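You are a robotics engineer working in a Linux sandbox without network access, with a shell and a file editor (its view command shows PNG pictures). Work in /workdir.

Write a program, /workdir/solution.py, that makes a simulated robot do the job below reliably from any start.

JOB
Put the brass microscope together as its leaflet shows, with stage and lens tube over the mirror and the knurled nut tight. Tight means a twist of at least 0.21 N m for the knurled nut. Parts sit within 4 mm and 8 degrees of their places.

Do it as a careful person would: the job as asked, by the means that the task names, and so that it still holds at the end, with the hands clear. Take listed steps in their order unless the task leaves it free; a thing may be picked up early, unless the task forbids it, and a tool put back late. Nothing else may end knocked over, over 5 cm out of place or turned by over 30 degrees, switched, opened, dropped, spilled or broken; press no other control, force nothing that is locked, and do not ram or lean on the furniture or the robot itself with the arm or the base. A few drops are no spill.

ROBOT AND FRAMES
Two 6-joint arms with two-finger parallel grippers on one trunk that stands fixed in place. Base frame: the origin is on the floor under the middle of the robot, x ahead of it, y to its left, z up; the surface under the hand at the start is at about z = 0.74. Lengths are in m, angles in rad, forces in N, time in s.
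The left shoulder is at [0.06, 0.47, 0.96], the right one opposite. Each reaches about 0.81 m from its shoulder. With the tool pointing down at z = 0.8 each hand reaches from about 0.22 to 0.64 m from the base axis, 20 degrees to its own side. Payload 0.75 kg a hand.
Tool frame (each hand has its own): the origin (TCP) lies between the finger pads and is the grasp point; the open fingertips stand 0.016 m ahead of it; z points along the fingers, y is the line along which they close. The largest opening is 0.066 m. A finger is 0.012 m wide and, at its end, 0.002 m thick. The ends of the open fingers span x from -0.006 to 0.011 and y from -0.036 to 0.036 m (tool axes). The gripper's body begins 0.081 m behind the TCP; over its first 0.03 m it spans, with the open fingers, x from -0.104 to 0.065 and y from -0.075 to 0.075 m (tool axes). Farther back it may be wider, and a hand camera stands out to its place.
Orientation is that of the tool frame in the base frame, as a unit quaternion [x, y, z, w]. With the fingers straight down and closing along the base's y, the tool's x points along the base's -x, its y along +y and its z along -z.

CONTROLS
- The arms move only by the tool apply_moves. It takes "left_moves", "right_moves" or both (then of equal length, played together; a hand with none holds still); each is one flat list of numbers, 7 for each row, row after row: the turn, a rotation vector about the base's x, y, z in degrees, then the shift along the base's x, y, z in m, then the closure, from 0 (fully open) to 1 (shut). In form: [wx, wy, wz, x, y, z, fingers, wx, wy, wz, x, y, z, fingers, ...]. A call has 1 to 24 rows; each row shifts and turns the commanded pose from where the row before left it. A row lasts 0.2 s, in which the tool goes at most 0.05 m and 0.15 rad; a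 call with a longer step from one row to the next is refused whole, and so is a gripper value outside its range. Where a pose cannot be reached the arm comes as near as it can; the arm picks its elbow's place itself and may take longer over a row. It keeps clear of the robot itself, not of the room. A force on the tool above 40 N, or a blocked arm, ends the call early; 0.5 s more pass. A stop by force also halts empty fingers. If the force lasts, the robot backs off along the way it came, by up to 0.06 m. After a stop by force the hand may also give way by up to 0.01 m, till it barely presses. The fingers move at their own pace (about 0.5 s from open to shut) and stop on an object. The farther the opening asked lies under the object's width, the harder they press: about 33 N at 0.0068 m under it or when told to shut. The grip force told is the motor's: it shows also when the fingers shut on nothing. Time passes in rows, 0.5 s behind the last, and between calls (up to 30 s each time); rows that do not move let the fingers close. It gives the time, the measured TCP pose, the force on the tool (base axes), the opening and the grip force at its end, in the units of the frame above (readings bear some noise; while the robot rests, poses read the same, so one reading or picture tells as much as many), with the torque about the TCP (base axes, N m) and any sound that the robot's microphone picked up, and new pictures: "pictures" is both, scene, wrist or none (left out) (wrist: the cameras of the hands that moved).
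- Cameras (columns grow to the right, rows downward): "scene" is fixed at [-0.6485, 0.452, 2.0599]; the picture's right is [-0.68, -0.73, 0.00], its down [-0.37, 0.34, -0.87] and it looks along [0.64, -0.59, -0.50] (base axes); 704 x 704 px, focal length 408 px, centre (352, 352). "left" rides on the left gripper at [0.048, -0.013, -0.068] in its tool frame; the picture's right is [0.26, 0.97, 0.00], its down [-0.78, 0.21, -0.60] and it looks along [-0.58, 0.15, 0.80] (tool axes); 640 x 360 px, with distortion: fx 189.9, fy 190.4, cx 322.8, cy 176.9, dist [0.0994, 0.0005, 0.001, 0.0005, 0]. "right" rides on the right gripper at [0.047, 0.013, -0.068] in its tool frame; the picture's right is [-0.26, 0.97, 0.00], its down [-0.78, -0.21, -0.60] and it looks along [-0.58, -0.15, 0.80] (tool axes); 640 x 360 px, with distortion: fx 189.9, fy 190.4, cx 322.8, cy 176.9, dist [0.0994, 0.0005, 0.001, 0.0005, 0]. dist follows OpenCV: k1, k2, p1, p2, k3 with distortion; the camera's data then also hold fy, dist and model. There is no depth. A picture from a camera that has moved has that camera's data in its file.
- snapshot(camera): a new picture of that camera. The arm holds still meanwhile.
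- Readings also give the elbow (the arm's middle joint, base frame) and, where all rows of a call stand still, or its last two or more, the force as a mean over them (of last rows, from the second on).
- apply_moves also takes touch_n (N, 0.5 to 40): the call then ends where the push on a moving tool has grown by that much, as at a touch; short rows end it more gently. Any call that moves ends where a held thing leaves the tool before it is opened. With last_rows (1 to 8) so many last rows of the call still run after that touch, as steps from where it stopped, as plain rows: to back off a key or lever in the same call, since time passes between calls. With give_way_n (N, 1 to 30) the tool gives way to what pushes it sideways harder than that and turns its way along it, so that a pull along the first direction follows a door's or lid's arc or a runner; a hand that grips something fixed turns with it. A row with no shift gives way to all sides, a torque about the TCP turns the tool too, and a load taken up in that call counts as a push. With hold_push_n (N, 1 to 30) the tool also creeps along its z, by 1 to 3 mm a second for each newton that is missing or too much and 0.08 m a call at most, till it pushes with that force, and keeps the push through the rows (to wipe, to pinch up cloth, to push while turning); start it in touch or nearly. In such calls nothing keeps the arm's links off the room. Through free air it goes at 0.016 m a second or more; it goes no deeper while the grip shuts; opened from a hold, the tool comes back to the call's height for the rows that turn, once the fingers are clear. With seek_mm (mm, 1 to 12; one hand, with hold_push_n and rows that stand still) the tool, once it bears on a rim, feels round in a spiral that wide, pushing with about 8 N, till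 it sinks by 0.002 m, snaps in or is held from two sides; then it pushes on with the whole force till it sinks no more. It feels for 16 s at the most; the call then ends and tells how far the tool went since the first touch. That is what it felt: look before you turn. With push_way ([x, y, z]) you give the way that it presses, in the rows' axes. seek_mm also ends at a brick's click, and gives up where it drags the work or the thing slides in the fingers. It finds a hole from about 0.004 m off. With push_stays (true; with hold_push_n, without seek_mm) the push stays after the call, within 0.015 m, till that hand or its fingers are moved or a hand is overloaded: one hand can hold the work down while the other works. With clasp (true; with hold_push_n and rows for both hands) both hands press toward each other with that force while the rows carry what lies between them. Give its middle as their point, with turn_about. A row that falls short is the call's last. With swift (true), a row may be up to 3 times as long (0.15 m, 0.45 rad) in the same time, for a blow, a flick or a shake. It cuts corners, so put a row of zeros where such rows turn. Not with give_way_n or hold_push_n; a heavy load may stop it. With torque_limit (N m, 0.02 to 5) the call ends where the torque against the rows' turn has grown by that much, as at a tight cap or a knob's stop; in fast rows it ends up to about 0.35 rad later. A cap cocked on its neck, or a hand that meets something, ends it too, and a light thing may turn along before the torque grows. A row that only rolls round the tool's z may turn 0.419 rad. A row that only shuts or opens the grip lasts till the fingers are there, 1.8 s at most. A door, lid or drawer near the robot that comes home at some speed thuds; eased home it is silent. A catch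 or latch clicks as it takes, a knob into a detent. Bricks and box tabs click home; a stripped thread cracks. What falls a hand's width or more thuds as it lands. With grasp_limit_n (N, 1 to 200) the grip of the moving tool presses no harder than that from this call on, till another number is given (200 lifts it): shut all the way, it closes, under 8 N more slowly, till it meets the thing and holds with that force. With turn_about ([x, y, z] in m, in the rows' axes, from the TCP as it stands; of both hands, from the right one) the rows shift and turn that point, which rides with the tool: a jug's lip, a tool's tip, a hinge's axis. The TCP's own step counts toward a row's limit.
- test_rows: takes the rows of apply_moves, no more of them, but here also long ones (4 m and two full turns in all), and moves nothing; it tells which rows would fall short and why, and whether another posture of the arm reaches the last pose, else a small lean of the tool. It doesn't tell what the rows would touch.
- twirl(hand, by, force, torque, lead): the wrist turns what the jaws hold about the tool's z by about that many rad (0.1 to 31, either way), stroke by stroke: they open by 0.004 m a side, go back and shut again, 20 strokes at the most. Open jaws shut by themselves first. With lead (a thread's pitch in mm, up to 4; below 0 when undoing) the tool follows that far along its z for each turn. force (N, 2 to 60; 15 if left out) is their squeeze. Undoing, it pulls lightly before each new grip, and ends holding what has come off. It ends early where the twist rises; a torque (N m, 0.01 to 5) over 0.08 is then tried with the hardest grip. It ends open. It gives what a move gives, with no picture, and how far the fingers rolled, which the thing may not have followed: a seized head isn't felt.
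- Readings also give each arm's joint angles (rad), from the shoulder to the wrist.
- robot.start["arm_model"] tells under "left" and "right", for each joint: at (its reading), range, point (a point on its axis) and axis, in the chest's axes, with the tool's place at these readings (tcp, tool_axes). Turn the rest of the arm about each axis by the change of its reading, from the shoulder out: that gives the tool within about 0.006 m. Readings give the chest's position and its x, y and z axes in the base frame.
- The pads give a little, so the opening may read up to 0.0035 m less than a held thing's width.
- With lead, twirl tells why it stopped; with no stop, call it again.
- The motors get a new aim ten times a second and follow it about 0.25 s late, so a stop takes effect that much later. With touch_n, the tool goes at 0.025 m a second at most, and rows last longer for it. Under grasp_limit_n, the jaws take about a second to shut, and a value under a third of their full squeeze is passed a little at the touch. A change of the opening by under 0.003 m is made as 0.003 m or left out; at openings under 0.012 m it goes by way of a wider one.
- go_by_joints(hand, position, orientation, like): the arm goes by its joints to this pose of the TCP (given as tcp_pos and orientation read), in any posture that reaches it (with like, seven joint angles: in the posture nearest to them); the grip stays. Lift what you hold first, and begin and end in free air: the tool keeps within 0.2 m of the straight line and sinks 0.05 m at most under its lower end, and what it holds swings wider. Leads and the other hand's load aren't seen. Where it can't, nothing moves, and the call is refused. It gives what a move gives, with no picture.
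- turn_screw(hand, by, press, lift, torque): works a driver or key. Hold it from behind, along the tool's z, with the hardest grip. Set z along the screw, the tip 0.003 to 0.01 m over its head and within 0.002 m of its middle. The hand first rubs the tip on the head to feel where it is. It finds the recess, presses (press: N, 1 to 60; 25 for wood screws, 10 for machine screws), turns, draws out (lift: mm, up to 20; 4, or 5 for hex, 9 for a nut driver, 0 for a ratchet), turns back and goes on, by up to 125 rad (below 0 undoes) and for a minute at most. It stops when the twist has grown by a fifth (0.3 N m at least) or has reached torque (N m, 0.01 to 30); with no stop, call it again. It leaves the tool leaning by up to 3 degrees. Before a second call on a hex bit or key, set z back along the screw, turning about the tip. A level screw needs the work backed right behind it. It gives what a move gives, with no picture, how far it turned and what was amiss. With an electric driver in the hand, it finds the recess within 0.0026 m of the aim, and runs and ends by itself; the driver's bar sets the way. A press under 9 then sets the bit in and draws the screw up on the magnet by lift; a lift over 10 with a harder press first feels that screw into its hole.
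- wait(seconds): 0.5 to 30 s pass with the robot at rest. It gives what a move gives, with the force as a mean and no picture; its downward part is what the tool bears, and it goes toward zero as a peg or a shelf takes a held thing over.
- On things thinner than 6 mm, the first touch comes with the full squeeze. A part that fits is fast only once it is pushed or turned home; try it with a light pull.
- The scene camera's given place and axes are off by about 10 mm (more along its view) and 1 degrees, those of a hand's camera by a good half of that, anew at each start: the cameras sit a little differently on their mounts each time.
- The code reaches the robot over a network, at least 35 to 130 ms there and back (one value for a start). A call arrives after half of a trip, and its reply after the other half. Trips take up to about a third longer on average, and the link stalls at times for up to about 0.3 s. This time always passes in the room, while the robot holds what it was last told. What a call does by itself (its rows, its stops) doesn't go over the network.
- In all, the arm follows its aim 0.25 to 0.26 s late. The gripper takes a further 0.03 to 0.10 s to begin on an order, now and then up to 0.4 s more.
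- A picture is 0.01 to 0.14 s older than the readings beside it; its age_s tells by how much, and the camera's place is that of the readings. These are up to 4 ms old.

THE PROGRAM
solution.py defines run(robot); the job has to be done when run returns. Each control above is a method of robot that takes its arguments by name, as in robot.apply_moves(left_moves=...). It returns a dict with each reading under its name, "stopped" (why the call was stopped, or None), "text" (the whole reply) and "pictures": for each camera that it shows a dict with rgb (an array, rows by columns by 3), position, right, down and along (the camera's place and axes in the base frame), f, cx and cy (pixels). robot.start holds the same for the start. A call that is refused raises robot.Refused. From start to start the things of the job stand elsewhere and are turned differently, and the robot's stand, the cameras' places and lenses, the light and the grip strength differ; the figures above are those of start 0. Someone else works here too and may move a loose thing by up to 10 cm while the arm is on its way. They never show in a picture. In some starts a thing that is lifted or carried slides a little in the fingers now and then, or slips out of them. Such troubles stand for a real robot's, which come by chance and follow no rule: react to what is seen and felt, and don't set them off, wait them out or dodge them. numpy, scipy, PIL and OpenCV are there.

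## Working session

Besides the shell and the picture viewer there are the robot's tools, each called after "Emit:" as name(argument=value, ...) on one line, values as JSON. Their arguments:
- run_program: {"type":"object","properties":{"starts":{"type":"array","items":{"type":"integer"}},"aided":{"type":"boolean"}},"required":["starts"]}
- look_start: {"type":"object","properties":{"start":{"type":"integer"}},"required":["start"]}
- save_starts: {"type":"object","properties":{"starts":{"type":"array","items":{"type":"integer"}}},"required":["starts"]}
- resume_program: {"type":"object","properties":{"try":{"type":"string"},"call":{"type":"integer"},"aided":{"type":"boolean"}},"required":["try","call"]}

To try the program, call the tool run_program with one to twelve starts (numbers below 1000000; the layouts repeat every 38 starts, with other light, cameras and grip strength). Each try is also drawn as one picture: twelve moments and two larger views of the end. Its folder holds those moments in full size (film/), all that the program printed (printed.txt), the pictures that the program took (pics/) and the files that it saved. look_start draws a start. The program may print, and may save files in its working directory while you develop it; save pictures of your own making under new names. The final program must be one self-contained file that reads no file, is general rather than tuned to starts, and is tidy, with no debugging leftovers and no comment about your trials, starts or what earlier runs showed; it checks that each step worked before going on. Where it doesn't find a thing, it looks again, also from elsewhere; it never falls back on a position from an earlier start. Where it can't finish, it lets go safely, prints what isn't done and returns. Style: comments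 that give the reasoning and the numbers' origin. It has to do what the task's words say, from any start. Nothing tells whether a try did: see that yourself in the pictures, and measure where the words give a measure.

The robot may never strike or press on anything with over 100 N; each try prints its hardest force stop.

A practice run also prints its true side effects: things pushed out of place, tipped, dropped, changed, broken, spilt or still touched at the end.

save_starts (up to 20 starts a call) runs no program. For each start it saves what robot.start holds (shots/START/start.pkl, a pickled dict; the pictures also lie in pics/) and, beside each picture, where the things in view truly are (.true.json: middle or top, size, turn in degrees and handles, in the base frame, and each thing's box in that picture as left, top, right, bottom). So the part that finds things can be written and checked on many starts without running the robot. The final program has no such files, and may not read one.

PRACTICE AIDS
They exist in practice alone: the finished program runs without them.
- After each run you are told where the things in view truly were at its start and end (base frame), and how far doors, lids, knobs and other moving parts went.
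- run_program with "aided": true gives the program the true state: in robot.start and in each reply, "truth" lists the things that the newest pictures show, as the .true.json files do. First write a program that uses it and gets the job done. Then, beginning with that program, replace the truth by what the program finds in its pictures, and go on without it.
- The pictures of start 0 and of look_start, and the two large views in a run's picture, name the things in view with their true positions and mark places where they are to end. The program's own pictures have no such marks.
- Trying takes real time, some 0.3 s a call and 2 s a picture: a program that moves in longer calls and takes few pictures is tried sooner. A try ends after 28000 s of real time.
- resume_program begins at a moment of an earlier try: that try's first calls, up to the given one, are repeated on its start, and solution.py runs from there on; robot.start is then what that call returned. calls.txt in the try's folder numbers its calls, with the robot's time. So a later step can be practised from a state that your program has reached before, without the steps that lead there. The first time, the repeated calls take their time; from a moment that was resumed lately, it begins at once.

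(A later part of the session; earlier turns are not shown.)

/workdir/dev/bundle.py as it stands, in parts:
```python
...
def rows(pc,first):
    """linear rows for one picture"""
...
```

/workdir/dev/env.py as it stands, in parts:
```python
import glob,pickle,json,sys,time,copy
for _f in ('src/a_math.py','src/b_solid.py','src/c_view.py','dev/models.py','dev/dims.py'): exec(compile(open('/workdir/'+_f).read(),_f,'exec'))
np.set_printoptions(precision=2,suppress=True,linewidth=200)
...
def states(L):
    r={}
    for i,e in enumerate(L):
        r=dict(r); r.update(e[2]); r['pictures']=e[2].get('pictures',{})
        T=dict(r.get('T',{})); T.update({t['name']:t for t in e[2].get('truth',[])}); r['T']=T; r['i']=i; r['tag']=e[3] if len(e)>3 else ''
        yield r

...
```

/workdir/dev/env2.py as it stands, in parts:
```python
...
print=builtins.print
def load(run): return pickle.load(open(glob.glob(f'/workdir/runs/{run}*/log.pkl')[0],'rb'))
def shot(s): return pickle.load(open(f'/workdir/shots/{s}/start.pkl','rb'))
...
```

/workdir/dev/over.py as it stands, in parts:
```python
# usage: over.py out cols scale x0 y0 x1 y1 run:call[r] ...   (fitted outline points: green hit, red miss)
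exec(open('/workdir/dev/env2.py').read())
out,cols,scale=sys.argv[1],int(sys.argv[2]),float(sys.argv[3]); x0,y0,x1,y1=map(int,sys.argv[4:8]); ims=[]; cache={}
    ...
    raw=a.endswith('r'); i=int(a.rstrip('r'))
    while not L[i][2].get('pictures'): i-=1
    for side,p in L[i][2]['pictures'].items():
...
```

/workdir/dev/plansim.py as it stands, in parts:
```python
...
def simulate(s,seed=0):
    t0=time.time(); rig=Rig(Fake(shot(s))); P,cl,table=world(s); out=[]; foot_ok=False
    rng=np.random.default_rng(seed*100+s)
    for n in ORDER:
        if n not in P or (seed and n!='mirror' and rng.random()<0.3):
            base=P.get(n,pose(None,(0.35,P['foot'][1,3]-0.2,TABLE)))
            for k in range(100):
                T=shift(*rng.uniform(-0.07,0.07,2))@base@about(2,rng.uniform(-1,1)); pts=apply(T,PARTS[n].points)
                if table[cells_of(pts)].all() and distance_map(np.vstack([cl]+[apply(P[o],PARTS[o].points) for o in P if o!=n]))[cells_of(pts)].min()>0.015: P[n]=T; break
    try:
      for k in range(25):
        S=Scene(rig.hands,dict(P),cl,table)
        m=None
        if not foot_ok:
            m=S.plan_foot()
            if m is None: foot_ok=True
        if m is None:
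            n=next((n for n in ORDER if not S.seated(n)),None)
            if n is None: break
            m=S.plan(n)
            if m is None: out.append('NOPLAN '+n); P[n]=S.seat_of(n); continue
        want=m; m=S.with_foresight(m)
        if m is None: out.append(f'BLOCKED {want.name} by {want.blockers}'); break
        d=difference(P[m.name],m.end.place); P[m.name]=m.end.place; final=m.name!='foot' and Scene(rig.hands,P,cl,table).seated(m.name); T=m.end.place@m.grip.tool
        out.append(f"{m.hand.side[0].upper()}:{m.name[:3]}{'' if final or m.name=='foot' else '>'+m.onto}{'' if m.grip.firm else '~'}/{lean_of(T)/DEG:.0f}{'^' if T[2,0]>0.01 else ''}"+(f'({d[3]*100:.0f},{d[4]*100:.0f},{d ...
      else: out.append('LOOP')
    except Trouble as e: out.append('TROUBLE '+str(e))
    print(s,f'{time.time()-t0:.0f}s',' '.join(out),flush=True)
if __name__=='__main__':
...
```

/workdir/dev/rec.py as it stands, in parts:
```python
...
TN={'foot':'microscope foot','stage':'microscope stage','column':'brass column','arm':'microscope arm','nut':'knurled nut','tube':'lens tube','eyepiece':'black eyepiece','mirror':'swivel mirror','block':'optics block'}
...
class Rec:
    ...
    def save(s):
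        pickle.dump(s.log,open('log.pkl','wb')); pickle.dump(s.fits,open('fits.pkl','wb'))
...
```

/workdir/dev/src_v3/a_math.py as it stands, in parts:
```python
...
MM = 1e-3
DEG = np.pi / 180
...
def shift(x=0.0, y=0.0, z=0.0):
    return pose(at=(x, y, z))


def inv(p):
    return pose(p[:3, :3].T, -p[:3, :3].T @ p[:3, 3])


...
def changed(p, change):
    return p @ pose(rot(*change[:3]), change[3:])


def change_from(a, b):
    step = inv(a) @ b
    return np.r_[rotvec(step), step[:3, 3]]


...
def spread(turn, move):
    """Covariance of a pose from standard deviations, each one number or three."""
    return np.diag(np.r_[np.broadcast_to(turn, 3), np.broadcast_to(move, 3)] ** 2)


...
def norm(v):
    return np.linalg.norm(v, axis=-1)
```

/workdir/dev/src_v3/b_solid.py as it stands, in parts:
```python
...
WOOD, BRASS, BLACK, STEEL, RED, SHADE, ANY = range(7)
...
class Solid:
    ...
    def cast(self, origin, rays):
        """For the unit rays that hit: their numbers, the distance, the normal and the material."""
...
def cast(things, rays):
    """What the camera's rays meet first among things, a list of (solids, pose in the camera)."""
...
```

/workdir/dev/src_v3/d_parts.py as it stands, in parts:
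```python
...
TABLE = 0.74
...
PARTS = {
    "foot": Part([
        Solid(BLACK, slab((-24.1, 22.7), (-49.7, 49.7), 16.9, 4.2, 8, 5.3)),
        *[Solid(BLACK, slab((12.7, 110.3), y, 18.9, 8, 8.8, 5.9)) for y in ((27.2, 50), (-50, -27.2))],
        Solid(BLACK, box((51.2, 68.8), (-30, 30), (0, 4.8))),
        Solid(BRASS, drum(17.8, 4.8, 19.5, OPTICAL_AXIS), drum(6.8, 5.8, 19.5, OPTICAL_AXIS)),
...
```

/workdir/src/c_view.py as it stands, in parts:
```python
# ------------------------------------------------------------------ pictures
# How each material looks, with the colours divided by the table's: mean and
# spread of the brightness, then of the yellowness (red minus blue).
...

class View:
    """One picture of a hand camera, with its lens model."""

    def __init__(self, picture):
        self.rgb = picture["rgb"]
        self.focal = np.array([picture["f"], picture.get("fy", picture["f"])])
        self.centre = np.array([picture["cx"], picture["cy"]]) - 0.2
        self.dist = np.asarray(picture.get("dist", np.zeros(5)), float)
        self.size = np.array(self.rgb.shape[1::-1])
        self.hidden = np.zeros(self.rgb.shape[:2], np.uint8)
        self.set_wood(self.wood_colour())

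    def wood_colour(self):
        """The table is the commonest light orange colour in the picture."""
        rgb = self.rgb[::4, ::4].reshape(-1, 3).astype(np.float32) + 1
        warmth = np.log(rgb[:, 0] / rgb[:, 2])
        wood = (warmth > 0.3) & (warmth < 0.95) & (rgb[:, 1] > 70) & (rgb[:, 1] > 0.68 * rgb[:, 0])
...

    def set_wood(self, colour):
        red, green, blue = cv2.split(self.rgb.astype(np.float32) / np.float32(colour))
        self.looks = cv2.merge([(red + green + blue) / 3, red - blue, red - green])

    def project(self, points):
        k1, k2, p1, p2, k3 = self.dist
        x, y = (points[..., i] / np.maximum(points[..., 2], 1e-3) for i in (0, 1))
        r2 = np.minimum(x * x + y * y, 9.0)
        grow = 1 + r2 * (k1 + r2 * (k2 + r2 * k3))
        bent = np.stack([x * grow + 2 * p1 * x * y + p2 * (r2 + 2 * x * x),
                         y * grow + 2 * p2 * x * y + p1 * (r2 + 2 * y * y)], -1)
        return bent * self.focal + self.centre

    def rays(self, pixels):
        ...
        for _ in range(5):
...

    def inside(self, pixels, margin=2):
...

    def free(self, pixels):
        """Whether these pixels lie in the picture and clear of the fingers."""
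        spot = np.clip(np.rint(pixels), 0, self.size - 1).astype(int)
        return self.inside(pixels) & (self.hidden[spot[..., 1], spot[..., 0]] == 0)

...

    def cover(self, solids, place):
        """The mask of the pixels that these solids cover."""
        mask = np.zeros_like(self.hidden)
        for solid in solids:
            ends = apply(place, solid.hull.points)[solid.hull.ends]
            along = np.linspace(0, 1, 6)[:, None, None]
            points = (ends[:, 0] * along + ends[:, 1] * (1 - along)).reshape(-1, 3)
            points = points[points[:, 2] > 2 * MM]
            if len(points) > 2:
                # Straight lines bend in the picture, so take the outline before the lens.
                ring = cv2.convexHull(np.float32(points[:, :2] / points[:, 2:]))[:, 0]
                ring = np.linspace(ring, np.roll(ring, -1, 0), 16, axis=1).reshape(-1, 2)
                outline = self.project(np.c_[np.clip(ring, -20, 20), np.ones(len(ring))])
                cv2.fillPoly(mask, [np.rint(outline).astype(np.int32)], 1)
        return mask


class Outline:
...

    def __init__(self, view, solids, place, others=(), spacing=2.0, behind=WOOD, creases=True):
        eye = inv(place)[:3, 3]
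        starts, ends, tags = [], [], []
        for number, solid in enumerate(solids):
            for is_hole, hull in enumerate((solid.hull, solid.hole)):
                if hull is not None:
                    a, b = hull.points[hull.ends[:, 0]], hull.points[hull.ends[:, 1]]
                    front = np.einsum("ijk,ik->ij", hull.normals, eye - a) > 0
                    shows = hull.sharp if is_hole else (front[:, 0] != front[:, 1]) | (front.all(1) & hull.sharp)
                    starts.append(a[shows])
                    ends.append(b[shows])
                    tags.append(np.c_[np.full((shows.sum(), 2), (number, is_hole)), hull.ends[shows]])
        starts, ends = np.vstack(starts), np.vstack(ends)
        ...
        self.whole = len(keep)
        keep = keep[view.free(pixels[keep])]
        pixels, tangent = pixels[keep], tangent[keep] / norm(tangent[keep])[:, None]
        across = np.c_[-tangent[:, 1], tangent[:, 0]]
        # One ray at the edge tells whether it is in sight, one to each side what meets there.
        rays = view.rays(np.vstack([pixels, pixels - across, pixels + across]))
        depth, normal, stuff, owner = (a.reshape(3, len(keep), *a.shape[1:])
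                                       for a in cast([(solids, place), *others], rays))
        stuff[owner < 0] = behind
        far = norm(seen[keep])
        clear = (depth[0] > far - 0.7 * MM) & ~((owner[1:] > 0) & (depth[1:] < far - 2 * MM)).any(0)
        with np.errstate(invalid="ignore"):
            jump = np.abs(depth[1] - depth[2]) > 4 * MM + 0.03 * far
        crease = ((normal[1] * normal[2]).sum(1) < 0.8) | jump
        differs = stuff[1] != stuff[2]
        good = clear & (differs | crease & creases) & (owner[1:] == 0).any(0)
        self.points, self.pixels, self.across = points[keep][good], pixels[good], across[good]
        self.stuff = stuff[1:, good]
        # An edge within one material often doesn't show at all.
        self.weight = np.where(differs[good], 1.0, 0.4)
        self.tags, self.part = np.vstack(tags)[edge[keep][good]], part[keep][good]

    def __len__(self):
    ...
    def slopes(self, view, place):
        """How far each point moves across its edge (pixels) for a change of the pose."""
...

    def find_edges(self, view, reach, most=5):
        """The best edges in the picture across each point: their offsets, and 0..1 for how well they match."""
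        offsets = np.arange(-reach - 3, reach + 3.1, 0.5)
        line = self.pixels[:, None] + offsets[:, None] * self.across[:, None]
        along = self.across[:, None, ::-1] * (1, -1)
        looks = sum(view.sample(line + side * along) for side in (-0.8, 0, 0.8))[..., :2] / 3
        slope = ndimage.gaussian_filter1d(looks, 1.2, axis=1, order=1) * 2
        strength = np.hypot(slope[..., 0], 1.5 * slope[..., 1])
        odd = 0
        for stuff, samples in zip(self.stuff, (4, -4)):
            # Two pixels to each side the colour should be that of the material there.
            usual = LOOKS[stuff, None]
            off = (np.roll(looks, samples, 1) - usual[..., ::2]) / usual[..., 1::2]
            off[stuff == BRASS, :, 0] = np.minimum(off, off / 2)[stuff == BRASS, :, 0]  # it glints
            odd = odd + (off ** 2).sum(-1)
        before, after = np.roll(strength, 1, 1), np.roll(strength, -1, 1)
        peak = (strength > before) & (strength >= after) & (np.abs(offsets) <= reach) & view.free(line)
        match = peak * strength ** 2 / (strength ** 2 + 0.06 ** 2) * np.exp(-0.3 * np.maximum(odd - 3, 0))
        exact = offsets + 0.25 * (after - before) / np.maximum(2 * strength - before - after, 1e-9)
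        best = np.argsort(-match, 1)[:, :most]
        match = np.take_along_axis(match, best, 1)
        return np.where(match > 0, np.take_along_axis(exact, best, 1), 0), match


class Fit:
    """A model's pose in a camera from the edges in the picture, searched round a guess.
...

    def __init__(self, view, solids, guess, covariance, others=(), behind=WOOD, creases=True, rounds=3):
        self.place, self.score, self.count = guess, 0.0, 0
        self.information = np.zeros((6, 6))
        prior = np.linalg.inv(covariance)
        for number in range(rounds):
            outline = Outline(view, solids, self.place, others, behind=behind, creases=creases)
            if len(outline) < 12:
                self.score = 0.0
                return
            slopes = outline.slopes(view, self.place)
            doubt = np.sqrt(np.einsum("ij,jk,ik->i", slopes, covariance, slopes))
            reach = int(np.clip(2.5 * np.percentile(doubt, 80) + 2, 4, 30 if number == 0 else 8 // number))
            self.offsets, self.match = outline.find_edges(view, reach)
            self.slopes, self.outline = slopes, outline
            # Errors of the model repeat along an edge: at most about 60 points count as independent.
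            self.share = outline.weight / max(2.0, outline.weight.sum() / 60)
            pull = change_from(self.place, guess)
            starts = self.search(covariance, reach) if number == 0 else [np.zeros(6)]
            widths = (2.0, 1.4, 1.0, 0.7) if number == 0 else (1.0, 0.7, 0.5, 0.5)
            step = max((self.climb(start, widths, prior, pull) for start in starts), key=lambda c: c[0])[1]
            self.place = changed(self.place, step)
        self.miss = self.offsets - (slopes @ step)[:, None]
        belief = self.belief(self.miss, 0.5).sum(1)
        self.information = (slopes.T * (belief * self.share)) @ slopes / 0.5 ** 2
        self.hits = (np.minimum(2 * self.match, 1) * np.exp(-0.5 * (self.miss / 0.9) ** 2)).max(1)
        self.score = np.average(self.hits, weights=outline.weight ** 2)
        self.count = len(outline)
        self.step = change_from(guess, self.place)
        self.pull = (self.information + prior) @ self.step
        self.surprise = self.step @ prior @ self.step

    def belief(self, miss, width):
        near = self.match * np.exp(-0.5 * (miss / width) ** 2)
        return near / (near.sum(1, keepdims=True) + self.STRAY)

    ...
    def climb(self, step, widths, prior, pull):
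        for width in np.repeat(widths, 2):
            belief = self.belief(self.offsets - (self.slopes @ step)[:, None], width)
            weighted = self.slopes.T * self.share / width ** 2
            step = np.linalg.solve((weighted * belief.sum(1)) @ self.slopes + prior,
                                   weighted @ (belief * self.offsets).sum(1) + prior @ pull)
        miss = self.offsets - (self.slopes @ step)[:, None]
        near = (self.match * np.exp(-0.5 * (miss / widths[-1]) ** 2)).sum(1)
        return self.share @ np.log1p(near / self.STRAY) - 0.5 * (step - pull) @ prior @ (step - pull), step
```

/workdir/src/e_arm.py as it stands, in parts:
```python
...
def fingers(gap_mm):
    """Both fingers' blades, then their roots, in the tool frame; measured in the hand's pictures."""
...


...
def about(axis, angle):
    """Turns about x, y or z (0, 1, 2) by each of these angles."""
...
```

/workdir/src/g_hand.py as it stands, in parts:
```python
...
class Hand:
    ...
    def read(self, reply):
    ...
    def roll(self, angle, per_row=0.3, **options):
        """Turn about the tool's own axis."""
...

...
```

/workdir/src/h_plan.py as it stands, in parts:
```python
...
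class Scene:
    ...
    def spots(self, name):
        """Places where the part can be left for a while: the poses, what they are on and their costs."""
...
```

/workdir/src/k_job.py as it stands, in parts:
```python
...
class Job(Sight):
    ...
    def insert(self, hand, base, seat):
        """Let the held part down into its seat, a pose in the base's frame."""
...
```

View /workdir/pics/o.png

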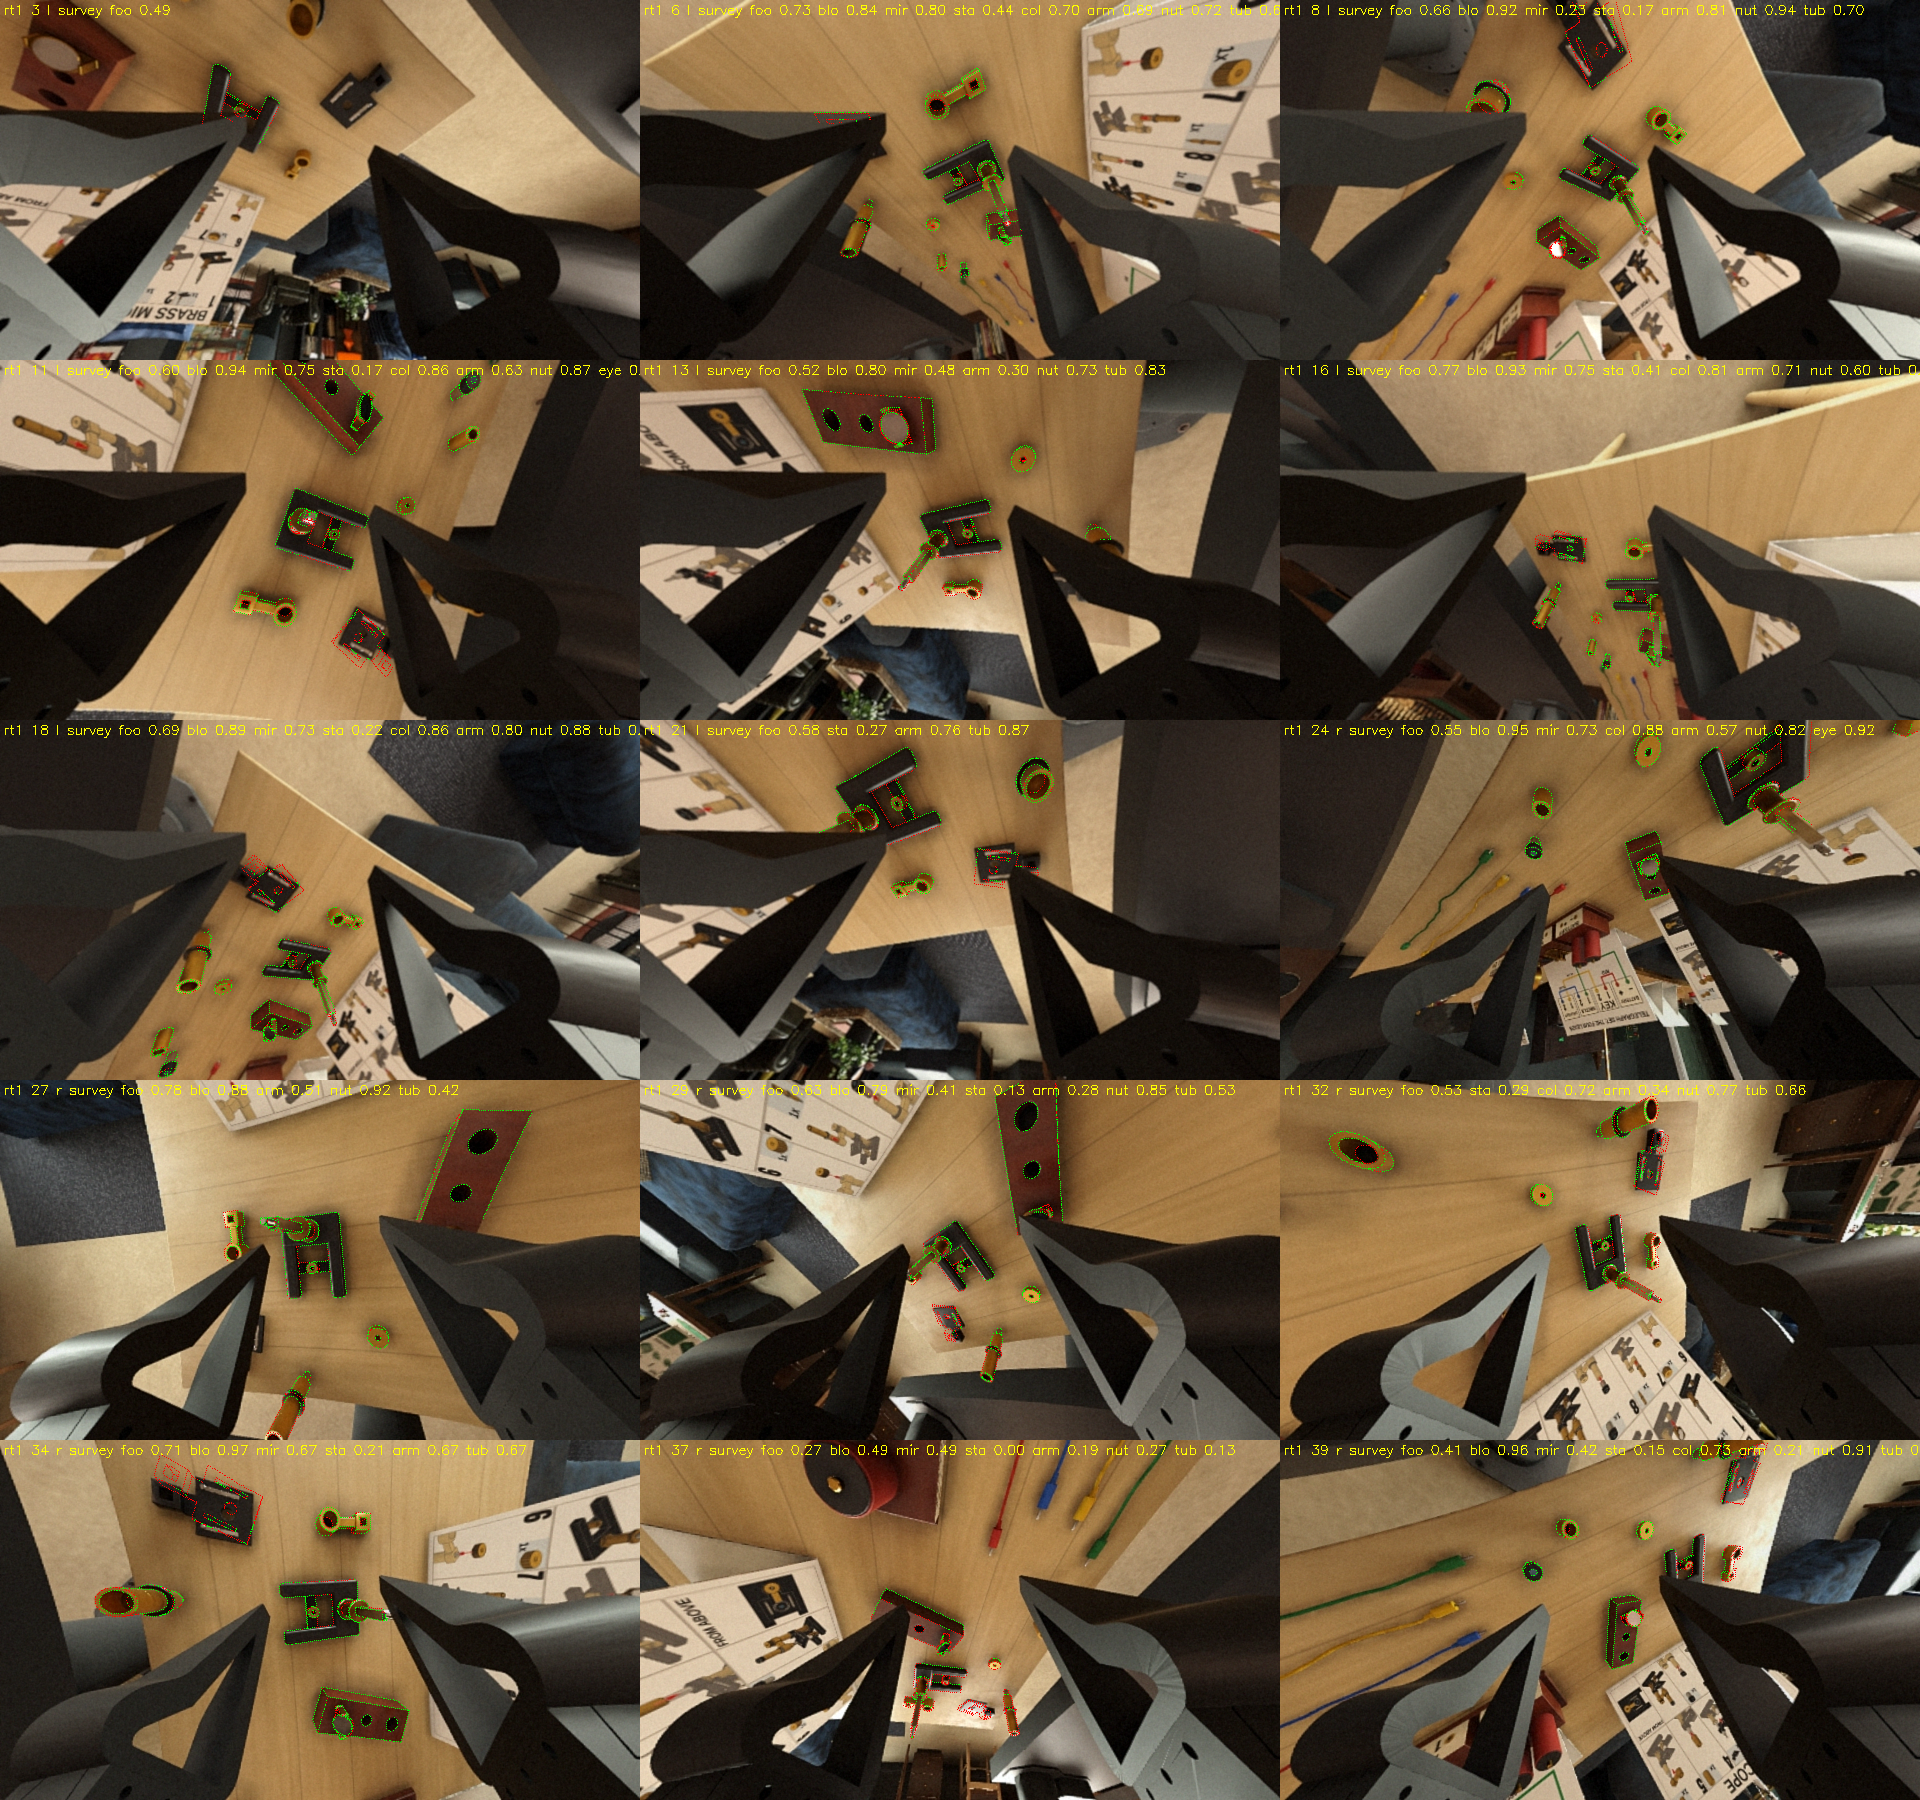

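```bash
cd /workdir; export OMP_NUM_THREADS=1 OPENBLAS_NUM_THREADS=1; cp -r src dev/src_v4; cat > dev/samples.py <<'E'
# labelled pixels from logged runs: (material, near edge, owner, rgb, picture's wood by labels, View estimate, run, side, call)
exec(open('/workdir/dev/env2.py').read())
out=[]
rng=np.random.default_rng(0)
for ri,run in enumerate(sys.argv[1:]):
    L=load(run); d=glob.glob(f'/workdir/runs/{run}*')[0]; S=pickle.load(open(d+'/states.pkl','rb'))
    for n,side,gap,P,par,shown,T in S[:80]:
        v=View(L[n][2]['pictures'][side]); w=v.wood_colour()
        cam=inv(P[side+' camera']); names=[k for k in PARTS if k in P]
        px=np.stack(np.meshgrid(np.arange(0,640,2.),np.arange(0,360,2.)),-1).reshape(-1,2); rays=v.rays(px)
        depth,normal,stuff,owner=cast([(PARTS[k].solids,cam@P[k]) for k in names],rays)
        hid=cv2.dilate(v.cover(fingers(gap),cam@P[side]),np.ones((15,15),np.uint8))[::2,::2].ravel()>0
        R=rays@P[side+' camera'][:3,:3].T; o=P[side+' camera'][:3,3]; t=(TABLE-o[2])/np.minimum(R[:,2],-1e-3); g=o+R*t[:,None]
        c=np.array(S[0][6][TN['foot']]['centre']); on=(g[:,0]>c[0]-0.22)&(g[:,0]<c[0]+0.13)&(g[:,1]>c[1]-0.33)&(g[:,1]<c[1]+0.27)
        if len(names)<9: continue
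        good=np.array([not(k=='stage' and run.endswith('t1')) for k in names]+[True])[owner]
        lab=np.where(owner<0,np.where(on,WOOD,-1),stuff)
        lab=np.where(good&~hid,lab,-1).reshape(180,320).astype(np.int16)
        pure=(cv2.erode(lab,np.ones((3,3)))==cv2.dilate(lab,np.ones((3,3))))&(lab>=0)
        edge=cv2.dilate((cv2.erode(lab,np.ones((3,3)))!=cv2.dilate(lab,np.ones((3,3)))).astype(np.uint8),np.ones((3,3)))>0
        nearobj=cv2.dilate(((owner>=0)&good).reshape(180,320).astype(np.uint8),np.ones((5,5)))>0
        sm=cv2.GaussianBlur(v.rgb.astype(np.float32),(0,0),0.7)[::2,::2]
        if (pure&(lab==0)).sum()<300: continue
        w2=np.median(sm[pure&(lab==0)],0)
        own=np.array([list(PARTS).index(k) for k in names]+[-1])[owner].reshape(180,320)
        for m in range(7):
          for near in (0,1):
            idx=np.argwhere(pure&(lab==m)&((edge&nearobj)==near))
            for i,j in idx[rng.permutation(len(idx))[:80]]: out.append((m,near,own[i,j],*sm[i,j],*w2,*w,ri,side=='right',n))
np.save('/workdir/dev/samples.npy',np.array(out,np.float32))
E
time python3 dev/samples.py 019_start1 019_start3 019_start4 019_start6 019_start7 019_start9
cat > /tmp/g.py <<'E'
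import numpy as np
from scipy.special import logsumexp
np.set_printoptions(precision=2,suppress=True,linewidth=200)
S=np.load('/workdir/dev/samples.npy'); m=S[:,0].astype(int); print(np.bincount(m))
def feats(rgb,w,e=0.08):
    c=rgb/w; l=np.log(c+e); ye=l[:,0]-l[:,2]
    return np.c_[np.log(c.mean(1)+e),ye,l[:,0]-l[:,1]-0.35*ye]
def gmm(X,k,full=True,it=40):
    q=np.quantile(X[:,0],(np.arange(k)+.5)/k); mu=np.array([X[np.abs(X[:,0]-a)<0.1].mean(0) for a in q]); C=np.array([np.cov(X.T)]*k); p=np.ones(k)/k
    for _ in range(it):
        r=ll(X,(p,mu,C),True); r=np.exp(r-logsumexp(r,1,keepdims=True)); p=r.mean(0); mu=r.T@X/r.sum(0)[:,None]
        C=np.array([((X-mu[j]).T*r[:,j])@(X-mu[j])/r[:,j].sum()+np.diag([.02,.02,.005])**2 for j in range(k)])
        if not full: C=np.array([np.diag(np.diag(c)) for c in C])
    return p,mu,C
def ll(X,g,each=False):
    r=np.stack([np.log(p)-.5*np.einsum('ij,jk,ik->i',X-mu,np.linalg.inv(C),X-mu)-.5*np.log(np.linalg.det(C)) for p,mu,C in zip(*g)],1)
    return r if each else logsumexp(r,1)
cam=S[:,12]*2+S[:,13]
wc=np.zeros((len(S),3))
for c in np.unique(cam):
    k=cam==c; ch=np.median(S[k,6:9]/S[k,6:9].mean(1,keepdims=True),0); wc[k]=ch*S[k,6:9].mean(1,keepdims=True)
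    print(c,np.percentile(S[k,7],[5,50,95]),np.percentile(np.log(S[k,6]/S[k,8]),[5,50,95]),'est-true',np.percentile(np.log(S[k,9]/S[k,11])-np.log(S[k,6]/S[k,8]),[2,50,98]),np.percentile(np.log(S[k,10]/S[k,7]),[2,50,98]))
if __name__=='__main__':
  for tag,w in (('label',S[:,6:9]),('est',S[:,9:12]),('percam',wc)):
    X=feats(S[:,3:6],w)
    for k,full in ((1,False),(1,True),(2,False),(3,False),(3,True)):
        G=[gmm(X[m==j][::5],k,full) for j in range(5)]; Lk=np.stack([ll(X,g) for g in G],1); post=Lk-logsumexp(Lk,1,keepdims=True)
        print(tag,k,full,np.array([np.exp(post[m==j,j]).mean() for j in range(5)]), 'as wood',np.array([np.exp(post[m==j,0]).mean() for j in range(5)]))
E
python3 /tmp/g.py
```

```text
[53716 47335 46108 23171 30388 20964 13600]
0.0 [ 79.18 112.68 130.42] [0.79 0.86 0.95] est-true [-0.24 -0.11 -0.03] [0.01 0.1  0.5 ]
1.0 [106.89 120.54 127.03] [0.75 0.8  0.87] est-true [-0.11 -0.07  0.05] [-0.08  0.08  0.15]
2.0 [151.27 185.77 196.03] [0.47 0.5  0.6 ] est-true [-0.01  0.04  0.11] [-0.22 -0.06  0.01]
3.0 [111.36 121.64 185.16] [0.55 0.89 0.95] est-true [-0.3  -0.1   0.04] [-0.05  0.15  0.3 ]
4.0 [149.02 161.12 182.72] [0.58 0.65 0.69] est-true [-0.13 -0.07 -0.01] [-0.02  0.01  0.09]
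5.0 [106.59 144.53 181.93] [0.49 0.7  0.9 ] est-true [-0.2  -0.03  0.07] [-0.09 -0.01  0.32]
6.0 [ 99.18 136.2  161.52] [0.44 0.64 0.74] est-true [-0.09  0.    0.17] [-0.21 -0.03  0.15]
7.0 [105.66 120.9  132.24] [0.76 0.84 0.93] est-true [-0.15 -0.05 -0.01] [-0.08  0.05  0.15]
8.0 [ 95.58 121.88 157.49] [0.67 0.8  0.87] est-true [-0.23 -0.03 -0.  ] [-0.07  0.04  0.19]
9.0 [ 82.08 117.29 132.58] [0.78 0.86 0.9 ] est-true [-0.17 -0.08  0.01] [-0.01  0.1   0.27]
10.0 [135.4  151.13 164.41] [0.7  0.74 0.82] est-true [-0.12 -0.02  0.06] [-0.05  0.01  0.09]
11.0 [133.38 147.72 161.86] [0.68 0.71 0.77] est-true [-0.1  -0.03  0.01] [-0.06  0.01  0.08]
label 1 False [0.73 0.93 0.75 0.46 0.92] as wood [0.73 0.02 0.02 0.27 0.04]
label 1 True [0.78 0.93 0.84 0.48 0.93] as wood [0.78 0.01 0.01 0.26 0.04]
label 2 False [0.71 0.93 0.75 0.53 0.92] as wood [0.71 0.01 0.05 0.23 0.04]
label 3 False [0.72 0.92 0.81 0.54 0.92] as wood [0.72 0.01 0.02 0.22 0.04]
label 3 True [0.74 0.92 0.82 0.62 0.93] as wood [0.74 0.02 0.02 0.18 0.04]
est 1 False [0.71 0.93 0.76 0.45 0.92] as wood [0.71 0.02 0.02 0.29 0.04]
est 1 True [0.77 0.93 0.84 0.47 0.93] as wood [0.77 0.02 0.01 0.28 0.04]
est 2 False [0.71 0.93 0.77 0.53 0.92] as wood [0.71 0.02 0.04 0.24 0.04]
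est 3 False [0.71 0.92 0.8  0.55 0.92] as wood [0.71 0.02 0.04 0.21 0.04]
est 3 True [0.74 0.93 0.82 0.62 0.93] as wood [0.74 0.02 0.02 0.19 0.04]
percam 1 False [0.7  0.93 0.75 0.44 0.92] as wood [0.7  0.02 0.02 0.3  0.04]
percam 1 True [0.76 0.93 0.84 0.45 0.93] as wood [0.76 0.02 0.01 0.3  0.04]
percam 2 False [0.73 0.93 0.77 0.51 0.92] as wood [0.73 0.01 0.03 0.25 0.04]
percam 3 False [0.71 0.92 0.81 0.53 0.92] as wood [0.71 0.01 0.02 0.23 0.04]
percam 3 True [0.74 0.93 0.82 0.61 0.93] as wood [0.74 0.02 0.02 0.21 0.04]
real	0m18.276s
user	0m17.691s
sys	0m0.540s
```

```bash
cd /workdir; export OMP_NUM_THREADS=1 OPENBLAS_NUM_THREADS=1; cat > /tmp/g2.py <<'E'
import sys; sys.path.insert(0,'/tmp')
from g import *
X=feats(S[:,3:6],S[:,9:12])
names='wood brass black steel red shade any'.split()
for j in range(7):
  for near in ((0,1) if j==0 else (None,)):
    x=X[(m==j)&((S[:,1]==near) if near is not None else True)]
    w=np.ones(len(x))
    for it in range(10):
        mu=np.average(x,0,w); C=np.cov(x.T,aweights=w); d=np.einsum('ij,jk,ik->i',x-mu,np.linalg.inv(C),x-mu); w=(8+3)/(8+d)
    sl=C[0,1:]/C[0,0]; res=np.sqrt(np.diag(C)[1:]-sl**2*C[0,0])
    print(names[j],near,'br %.2f %.2f'%(mu[0],C[0,0]**.5),'ye %.2f sl %.2f sd %.2f'%(mu[1],sl[0],res[0]),'rd %.3f sl %.3f sd %.3f'%(mu[2],sl[1],res[1]), 'corr ye-rd %.2f'%((C[1,2]-sl[0]*sl[1]*C[0,0])/res[0]/res[1]))
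for o in range(9):
  for j in range(1,7):
    x=X[(m==j)&(S[:,2]==o)]
    if len(x)>200: print('foot block mirror stage column arm nut tube eye'.split()[o],names[j],len(x),np.percentile(x[:,0],[10,50,90]),np.percentile(x[:,1],[10,50,90]),np.percentile(x[:,2],[10,50,90]))
E
python3 /tmp/g2.py | tail -32
```

```text
11.0 [133.38 147.72 161.86] [0.68 0.71 0.77] est-true [-0.1  -0.03  0.01] [-0.06  0.01  0.08]
wood 0 br 0.03 0.17 ye 0.03 sl -0.47 sd 0.06 rd 0.001 sl -0.031 sd 0.010 corr ye-rd -0.23
wood 1 br -0.30 0.37 ye 0.09 sl -0.23 sd 0.09 rd 0.011 sl -0.027 sd 0.015 corr ye-rd 0.06
brass None br -0.59 0.40 ye 0.94 sl -0.40 sd 0.25 rd -0.106 sl -0.064 sd 0.045 corr ye-rd -0.67
black None br -1.13 0.33 ye -0.22 sl -0.31 sd 0.11 rd 0.044 sl -0.020 sd 0.025 corr ye-rd 0.03
steel None br -0.43 0.47 ye 0.02 sl -0.35 sd 0.28 rd 0.018 sl -0.021 sd 0.028 corr ye-rd -0.14
red None br -0.71 0.29 ye 0.33 sl -0.59 sd 0.14 rd 0.242 sl -0.101 sd 0.057 corr ye-rd 0.21
shade None br -1.47 0.54 ye 0.93 sl 0.50 sd 0.48 rd 0.046 sl -0.165 sd 0.107 corr ye-rd -0.32
any None br -1.03 0.91 ye -0.15 sl -0.11 sd 0.15 rd 0.043 sl 0.008 sd 0.038 corr ye-rd 0.20
foot brass 15915 [-1.48 -0.96 -0.29] [0.42 0.97 1.36] [-0.13 -0.06  0.  ]
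foot black 31252 [-1.59 -1.13 -0.67] [-0.39 -0.23  0.07] [0.   0.05 0.08]
foot steel 16866 [-1.36 -0.5   0.13] [-0.39  0.08  0.45] [-0.02  0.01  0.06]
foot shade 440 [-2.48 -2.39 -2.2 ] [0.01 0.11 0.29] [-0.05 -0.    0.07]
block red 30388 [-1.13 -0.71 -0.3 ] [0.02 0.35 0.63] [0.13 0.24 0.31]
block shade 6530 [-2.34 -2.05 -0.2 ] [-0.02  0.4   0.73] [0.06 0.24 0.35]
mirror brass 2741 [-1.5  -1.07 -0.37] [0.51 1.03 1.37] [-0.14 -0.06  0.04]
mirror any 13600 [-2.29 -1.07  0.08] [-0.37 -0.15  0.11] [-0.02  0.04  0.09]
stage black 11675 [-1.51 -1.15 -0.55] [-0.38 -0.25 -0.06] [-0.    0.04  0.07]
stage steel 3262 [-0.55 -0.15  0.37] [-0.36 -0.22 -0.11] [0.01 0.04 0.06]
stage shade 1946 [-2.32 -2.05 -1.73] [-0.06  0.14  0.34] [-0.01  0.04  0.1 ]
column brass 5144 [-0.85 -0.49 -0.14] [0.66 1.03 1.4 ] [-0.19 -0.13 -0.07]
column shade 3408 [-1.73 -1.35 -0.96] [0.91 1.38 1.71] [-0.1  -0.01  0.15]
arm brass 11202 [-0.8  -0.4  -0.01] [0.41 0.83 1.23] [-0.17 -0.13 -0.05]
arm shade 7025 [-1.42 -1.11 -0.59] [0.63 1.28 1.61] [-0.14 -0.05  0.03]
nut brass 6133 [-0.75 -0.31  0.03] [0.61 0.83 1.13] [-0.17 -0.13 -0.09]
nut shade 492 [-1.84 -1.5  -1.21] [0.68 1.15 1.52] [-0.08 -0.01  0.07]
tube brass 6200 [-0.79 -0.53 -0.18] [0.66 1.11 1.46] [-0.19 -0.14 -0.07]
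tube black 1526 [-1.71 -1.24 -0.55] [-0.44 -0.16  0.27] [-0.02  0.03  0.07]
tube steel 1112 [-0.64 -0.48 -0.29] [0.21 0.31 0.41] [-0.01  0.01  0.03]
tube shade 1123 [-1.6  -1.23 -0.89] [1.05 1.49 1.87] [-0.11  0.01  0.18]
eye black 1655 [-1.48 -1.1  -0.64] [-0.35 -0.23  0.21] [-0.    0.04  0.08]
eye steel 1931 [-0.56 -0.2   0.07] [-0.9   0.03  0.37] [-0.09 -0.    0.02]
```

```bash
cd /workdir; export OMP_NUM_THREADS=1 OPENBLAS_NUM_THREADS=1; python3 - <<'E'
import re
s=open('src/c_view.py').read()
a=s.index('# How each material looks'); b=s.index('class View')
s=s[:a]+'''# How each material looks beside the table's wood, measured in pictures of the kit. All are logarithms:
# the brightness and its spread; the yellowness, its change with the brightness, and its spread; the
# redness and its spread.
LOOKS = np.float32([
    (-0.15, 0.35, 0.06, -0.28, 0.11, 0.005, 0.018),   # WOOD
    (-0.59, 0.45, 0.94, -0.40, 0.27, -0.106, 0.055),  # BRASS
    (-1.13, 0.38, -0.22, -0.31, 0.14, 0.044, 0.030),  # BLACK
    (-0.43, 0.55, -0.03, -0.35, 0.30, 0.018, 0.030),  # STEEL
    (-0.71, 0.32, 0.33, -0.59, 0.16, 0.242, 0.065),   # RED
    (-1.65, 0.55, 0.75, 0.60, 0.50, 0.050, 0.110),    # SHADE: the inside of a hole
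    (-0.50, 1.00, -0.10, 0.00, 0.60, 0.020, 0.100),   # ANY
])


'''+s[b:]
s=s.replace('''        self.set_wood(self.wood_colour())
''','''        red, green, blue = cv2.split(self.rgb.astype(np.float32) / np.float32(self.wood_colour()))
        self.shades = cv2.merge([(red + green + blue) / 3, red - blue])
        self.likeness = self.likeness_of(*(cv2.GaussianBlur(each, (0, 0), 0.7) + 0.08 for each in (red, green, blue)))
''')
a=s.index('    def set_wood'); b=s.index('    def project')
s=s[:a]+'''    @staticmethod
    def likeness_of(red, green, blue):
        """For each material, how much likelier each pixel's colour is for it than for the average one."""
        bright, yellow = np.log((red + green + blue) / 3), np.log(red / blue)
        redness = np.log(red / green) - 0.35 * yellow
        level, level_sd, tint, slope, tint_sd, hue, hue_sd = LOOKS.T[..., None, None]
        odd = (((bright - level) / level_sd) ** 2 + ((yellow - tint - slope * (bright - level)) / tint_sd) ** 2
               + ((redness - hue) / hue_sd) ** 2)
        chance = (1 + odd / 8) ** -5 / (level_sd * tint_sd * hue_sd)  # with long tails, for glints and shadows
        return chance / chance.mean(0)

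'''+s[b:]
a=s.index('    def free(self'); b=s.index('    def cover')
s=s[:a]+'''    def spots(self, pixels):
        """The nearest pixels' rows and columns."""
        spot = np.clip(np.rint(pixels), 0, self.size - 1).astype(int)
        return spot[..., 1], spot[..., 0]

    def free(self, pixels):
        """Whether these pixels lie in the picture and clear of the fingers."""
        return self.inside(pixels) & (self.hidden[self.spots(pixels)] == 0)

    def sample(self, pixels):
        pixels = np.ascontiguousarray(pixels, np.float32)
        return cv2.remap(self.shades, pixels, None, cv2.INTER_CUBIC, borderMode=cv2.BORDER_REPLICATE)

'''+s[b:]
s=s.replace("spacing=2.0, behind=WOOD, creases=True):","on_table=None, spacing=2.0):")
s=s.replace('''        stuff[owner < 0] = behind
''','''        stuff[(owner < 0) & ~on_table(rays).reshape(3, -1)] = ANY
''')
s=s.replace("(differs | crease & creases)","(differs | crease)")
s=s.replace("        self.tags, self.part = np.vstack(tags)[edge[keep][good]], part[keep][good]\n","")
s=s.replace("starts, ends, tags = [], [], []","starts, ends = [], []").replace("for number, solid in enumerate(solids):\n            for is_hole","for solid in solids:\n            for is_hole")
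s=re.sub(r" +tags.append\(.*\n","",s)
a=s.index('        looks = sum(view.sample'); b=s.index('        exact = offsets')
s=s[:a]+'''        shades = sum(view.sample(line + side * along) for side in (-0.8, 0, 0.8)) / 3
        slope = ndimage.gaussian_filter1d(shades, 1.2, axis=1, order=1) * 2
        strength = np.hypot(slope[..., 0], 1.5 * slope[..., 1])
        faint = FAINT * (FA + shades[..., 0])
        before, after = np.roll(strength, 1, 1), np.roll(strength, -1, 1)
        peak = (strength > before) & (strength >= after) & (np.abs(offsets) <= reach) & view.free(line)
        match = peak * strength ** 2 / (strength ** 2 + faint ** 2)
        for stuff, samples in zip(self.stuff, (4, -4)):
            # Two pixels to each side the colour should be that of the material there.
            likeness = np.roll(view.likeness[(stuff[:, None], *view.spots(line))], samples, 1)
            match = match * np.where(stuff[:, None] == ANY, 1, np.minimum(1, K1 * likeness + K0))
'''+s[b:]
s=s.replace("others=(), behind=WOOD, creases=True, rounds=3):","others, on_table, rounds=3):").replace("others, behind=behind, creases=creases)","others, on_table)")
# per point width
s=s.replace('''            self.slopes, self.outline = slopes, outline
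''','''            self.slopes, self.outline = slopes, outline
            # The model's own error, in pixels; it counts when the thing is near.
            self.blur = MODEL * norm(slopes[:, 3:])[:, None]
''')
s=s.replace("(slopes.T * (belief * self.share)) @ slopes / 0.5 ** 2","(slopes.T * (belief * self.share / (0.5 ** 2 + self.blur[:, 0] ** 2))) @ slopes")
s=s.replace("np.exp(-0.5 * (self.miss / 0.9) ** 2)).max(1)","np.exp(-0.5 * self.miss ** 2 / (0.9 ** 2 + 3 * self.blur ** 2))).max(1)")
s=s.replace('''    def belief(self, miss, width):
        near = self.match * np.exp(-0.5 * (miss / width) ** 2)
''','''    def near(self, miss, width):
        return self.match * np.exp(-0.5 * miss ** 2 / (width ** 2 + self.blur ** 2))

    def belief(self, miss, width):
        near = self.near(miss, width)
''')
s=s.replace("weighted = self.slopes.T * self.share / width ** 2","weighted = self.slopes.T * self.share / (width ** 2 + self.blur[:, 0] ** 2)")
s=s.replace("near = (self.match * np.exp(-0.5 * (miss / widths[-1]) ** 2)).sum(1)","near = self.near(miss, widths[-1]).sum(1)")
s+='\nFAINT,FA,K1,K0,MODEL=0.06,0.4,2.0,0.05,0.2*MM\n'
open('src/c_view.py','w').write(s)
E
cat > dev/bench.py <<'E'
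exec(open('/workdir/dev/env2.py').read())
import os
if not os.path.exists('/tmp/bench.pkl'):
    items=[]; rng=np.random.default_rng(0)
    for run in ['019_start1','019_start3','019_start4','019_start6','019_start7','019_start9']:
        L=load(run); d=glob.glob(f'/workdir/runs/{run}*')[0]; S=pickle.load(open(d+'/states.pkl','rb'))
        c=np.array(S[0][6][TN['foot']]['centre'])
        for k,(n,side,gap,P,par,shown,T) in enumerate(S):
            if sum(q in P for q in PARTS)<9 or (k<16 and k%3) or (k>=16 and k%2): continue
            items.append((run,n,side,gap,P,par,c,L[n][2]['pictures'][side],L[n][3]))
    pickle.dump(items,open('/tmp/bench.pkl','wb'))
items=pickle.load(open('/tmp/bench.pkl','rb'))
def bench(tag,step=1):
    rng=np.random.default_rng(0); rows=[]; pts=[]; t0=time.time()
    for run,n,side,gap,P,par,c,pic,stage in items[::step]:
        v=View(pic); C=P[side+' camera']; cam=inv(C); names=[k for k in PARTS if k in P]
        def on_table(rays):
            R=rays@C[:3,:3].T; g=C[:3,3]+R*((TABLE-C[2,3])/np.minimum(R[:,2],-1e-3))[:,None]
            return (g[:,0]>c[0]-0.24)&(g[:,0]<c[0]+0.14)&(g[:,1]>c[1]-0.38)&(g[:,1]<c[1]+0.29)
        mask=cv2.dilate(v.cover(fingers(gap),cam@P[side]),np.ones((7,7),np.uint8))
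        for name in names:
            if name=='stage' and run.endswith('t1'): continue
            held=par[name]==side; v.hidden[:]=0 if held else mask
            others=[(PARTS[k].solids,cam@P[k]) for k in names if k!=name]+([(fingers(gap),cam@P[side])] if held else [])
            cov=spread(np.array([.7,.7,2])*DEG,2*MM)
            g=changed(P[name],np.sqrt(np.diag(cov))*rng.normal(size=6)*0.7); a=rng.uniform(0,7); r=rng.uniform(0.015,0.05)
            f=Fit(v,PARTS[name].solids,cam@g,cov,others,on_table)
            if f.count<25: continue
            dist=norm((cam@P[name])[:3,3]); e=change_from(cam@P[name],f.place)
            rows.append((1,list(PARTS).index(name),f.score,f.count,dist,held,np.sqrt(np.mean((f.slopes@e)**2)),n,int(run[-1]),f.outline.whole)); pts.append(np.c_[np.ones(f.count),np.sort(f.outline.stuff,0).T,f.hits])
            g=shift(r*np.cos(a),r*np.sin(a))@P[name]@about(2,rng.normal()*0.5)
            f=Fit(v,PARTS[name].solids,cam@g,spread(np.array([2,2,8])*DEG,np.array([6,6,3])*MM),others,on_table)
            if f.count<25: continue
            e=change_from(cam@P[name],f.place); 
            if np.sqrt(np.mean((f.slopes@e)**2))<2.5: continue
            rows.append((0,list(PARTS).index(name),f.score,f.count,dist,held,0,n,int(run[-1]),f.outline.whole)); pts.append(np.c_[np.zeros(f.count),np.sort(f.outline.stuff,0).T,f.hits])
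    R=np.array(rows); p=R[R[:,0]==1]; q=R[R[:,0]==0]
    print(tag,f'{time.time()-t0:.0f}s',len(p),len(q),'pos',np.percentile(p[:,2],[2,5,15,50]),'neg',np.percentile(q[:,2],[50,85,95,98]),'auc %.4f'%(p[:,2,None]>q[:,2]).mean(),'err px',np.percentile(p[:,6],[50,90,97]),flush=True)
    return R,np.vstack(pts)
if __name__=='__main__':
    R,pts=bench('base'); pickle.dump((R,pts),open('/tmp/bench_out.pkl','wb'))
    for k,name in enumerate(PARTS):
        for near in (0,1):
            p=R[(R[:,0]==1)&(R[:,1]==k)&((R[:,4]<0.17)==near)]; q=R[(R[:,0]==0)&(R[:,1]==k)&((R[:,4]<0.17)==near)]
            if len(p) and len(q): print(name,'near' if near else 'far',len(p),np.percentile(p[:,2],[2,10,50]),np.percentile(q[:,2],[50,90,98]))
    nm='wood brass black steel red shade any'.split()
    for a in range(7):
        for b in range(a,7):
            k=(pts[:,1]==a)&(pts[:,2]==b)
            if (k&(pts[:,0]==1)).sum()>200: print(nm[a],nm[b],(k&(pts[:,0]==1)).sum(),'%.2f %.2f'%(pts[k&(pts[:,0]==1),3].mean(),pts[k&(pts[:,0]==0),3].mean()))
E
python3 dev/bench.py
```

```text
base 53s 793 646 pos [0.1  0.15 0.57 0.8 ] neg [0.17 0.35 0.5  0.68] auc 0.9398 err px [0.27 2.07 6.58]
foot far 131 [0.14 0.26 0.78] [0.21 0.39 0.55]
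foot near 20 [0.56 0.67 0.75] [0.12 0.33 0.59]
block far 113 [0.34 0.49 0.88] [0.18 0.59 0.92]
block near 3 [0.75 0.77 0.87] [0.23 0.57 0.64]
mirror far 39 [0.25 0.43 0.66] [0.23 0.33 0.38]
mirror near 30 [0.49 0.53 0.57] [0.14 0.28 0.32]
stage far 73 [0.07 0.1  0.77] [0.22 0.4  0.52]
stage near 26 [0.08 0.33 0.83] [0.21 0.32 0.52]
column far 36 [0.25 0.55 0.89] [0.04 0.28 0.33]
column near 26 [0.16 0.25 0.83] [0.11 0.38 0.62]
arm far 47 [0.19 0.57 0.8 ] [0.2  0.46 0.52]
arm near 50 [0.07 0.1  0.78] [0.13 0.32 0.58]
nut far 34 [0.64 0.76 0.91] [0.05 0.21 0.32]
nut near 41 [0.7  0.73 0.85] [0.11 0.36 0.61]
tube far 56 [0.39 0.64 0.77] [0.11 0.34 0.68]
tube near 8 [0.75 0.75 0.8 ] [0.16 0.39 0.5 ]
eyepiece far 50 [0.75 0.77 0.85] [0.17 0.42 0.55]
eyepiece near 10 [0.69 0.71 0.8 ] [0.14 0.3  0.38]
wood brass 18292 0.80 0.11
wood black 31863 0.76 0.19
wood steel 4218 0.81 0.34
wood red 11012 0.80 0.23
wood shade 869 0.42 0.06
wood any 289 0.71 0.35
brass brass 22513 0.62 0.18
brass black 18128 0.56 0.11
brass steel 3291 0.65 0.18
brass red 2932 0.58 0.12
brass shade 7140 0.81 0.12
brass any 7493 0.76 0.23
black black 11921 0.63 0.31
black steel 8780 0.82 0.31
black shade 1596 0.71 0.12
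black any 1351 0.81 0.37
steel steel 6470 0.72 0.32
steel red 219 0.92 0.06
steel shade 553 0.50 0.21
steel any 2589 0.81 0.51
red red 6061 0.83 0.34
red shade 4889 0.76 0.17
red any 3245 0.91 0.37
shade shade 360 0.37 0.06
```

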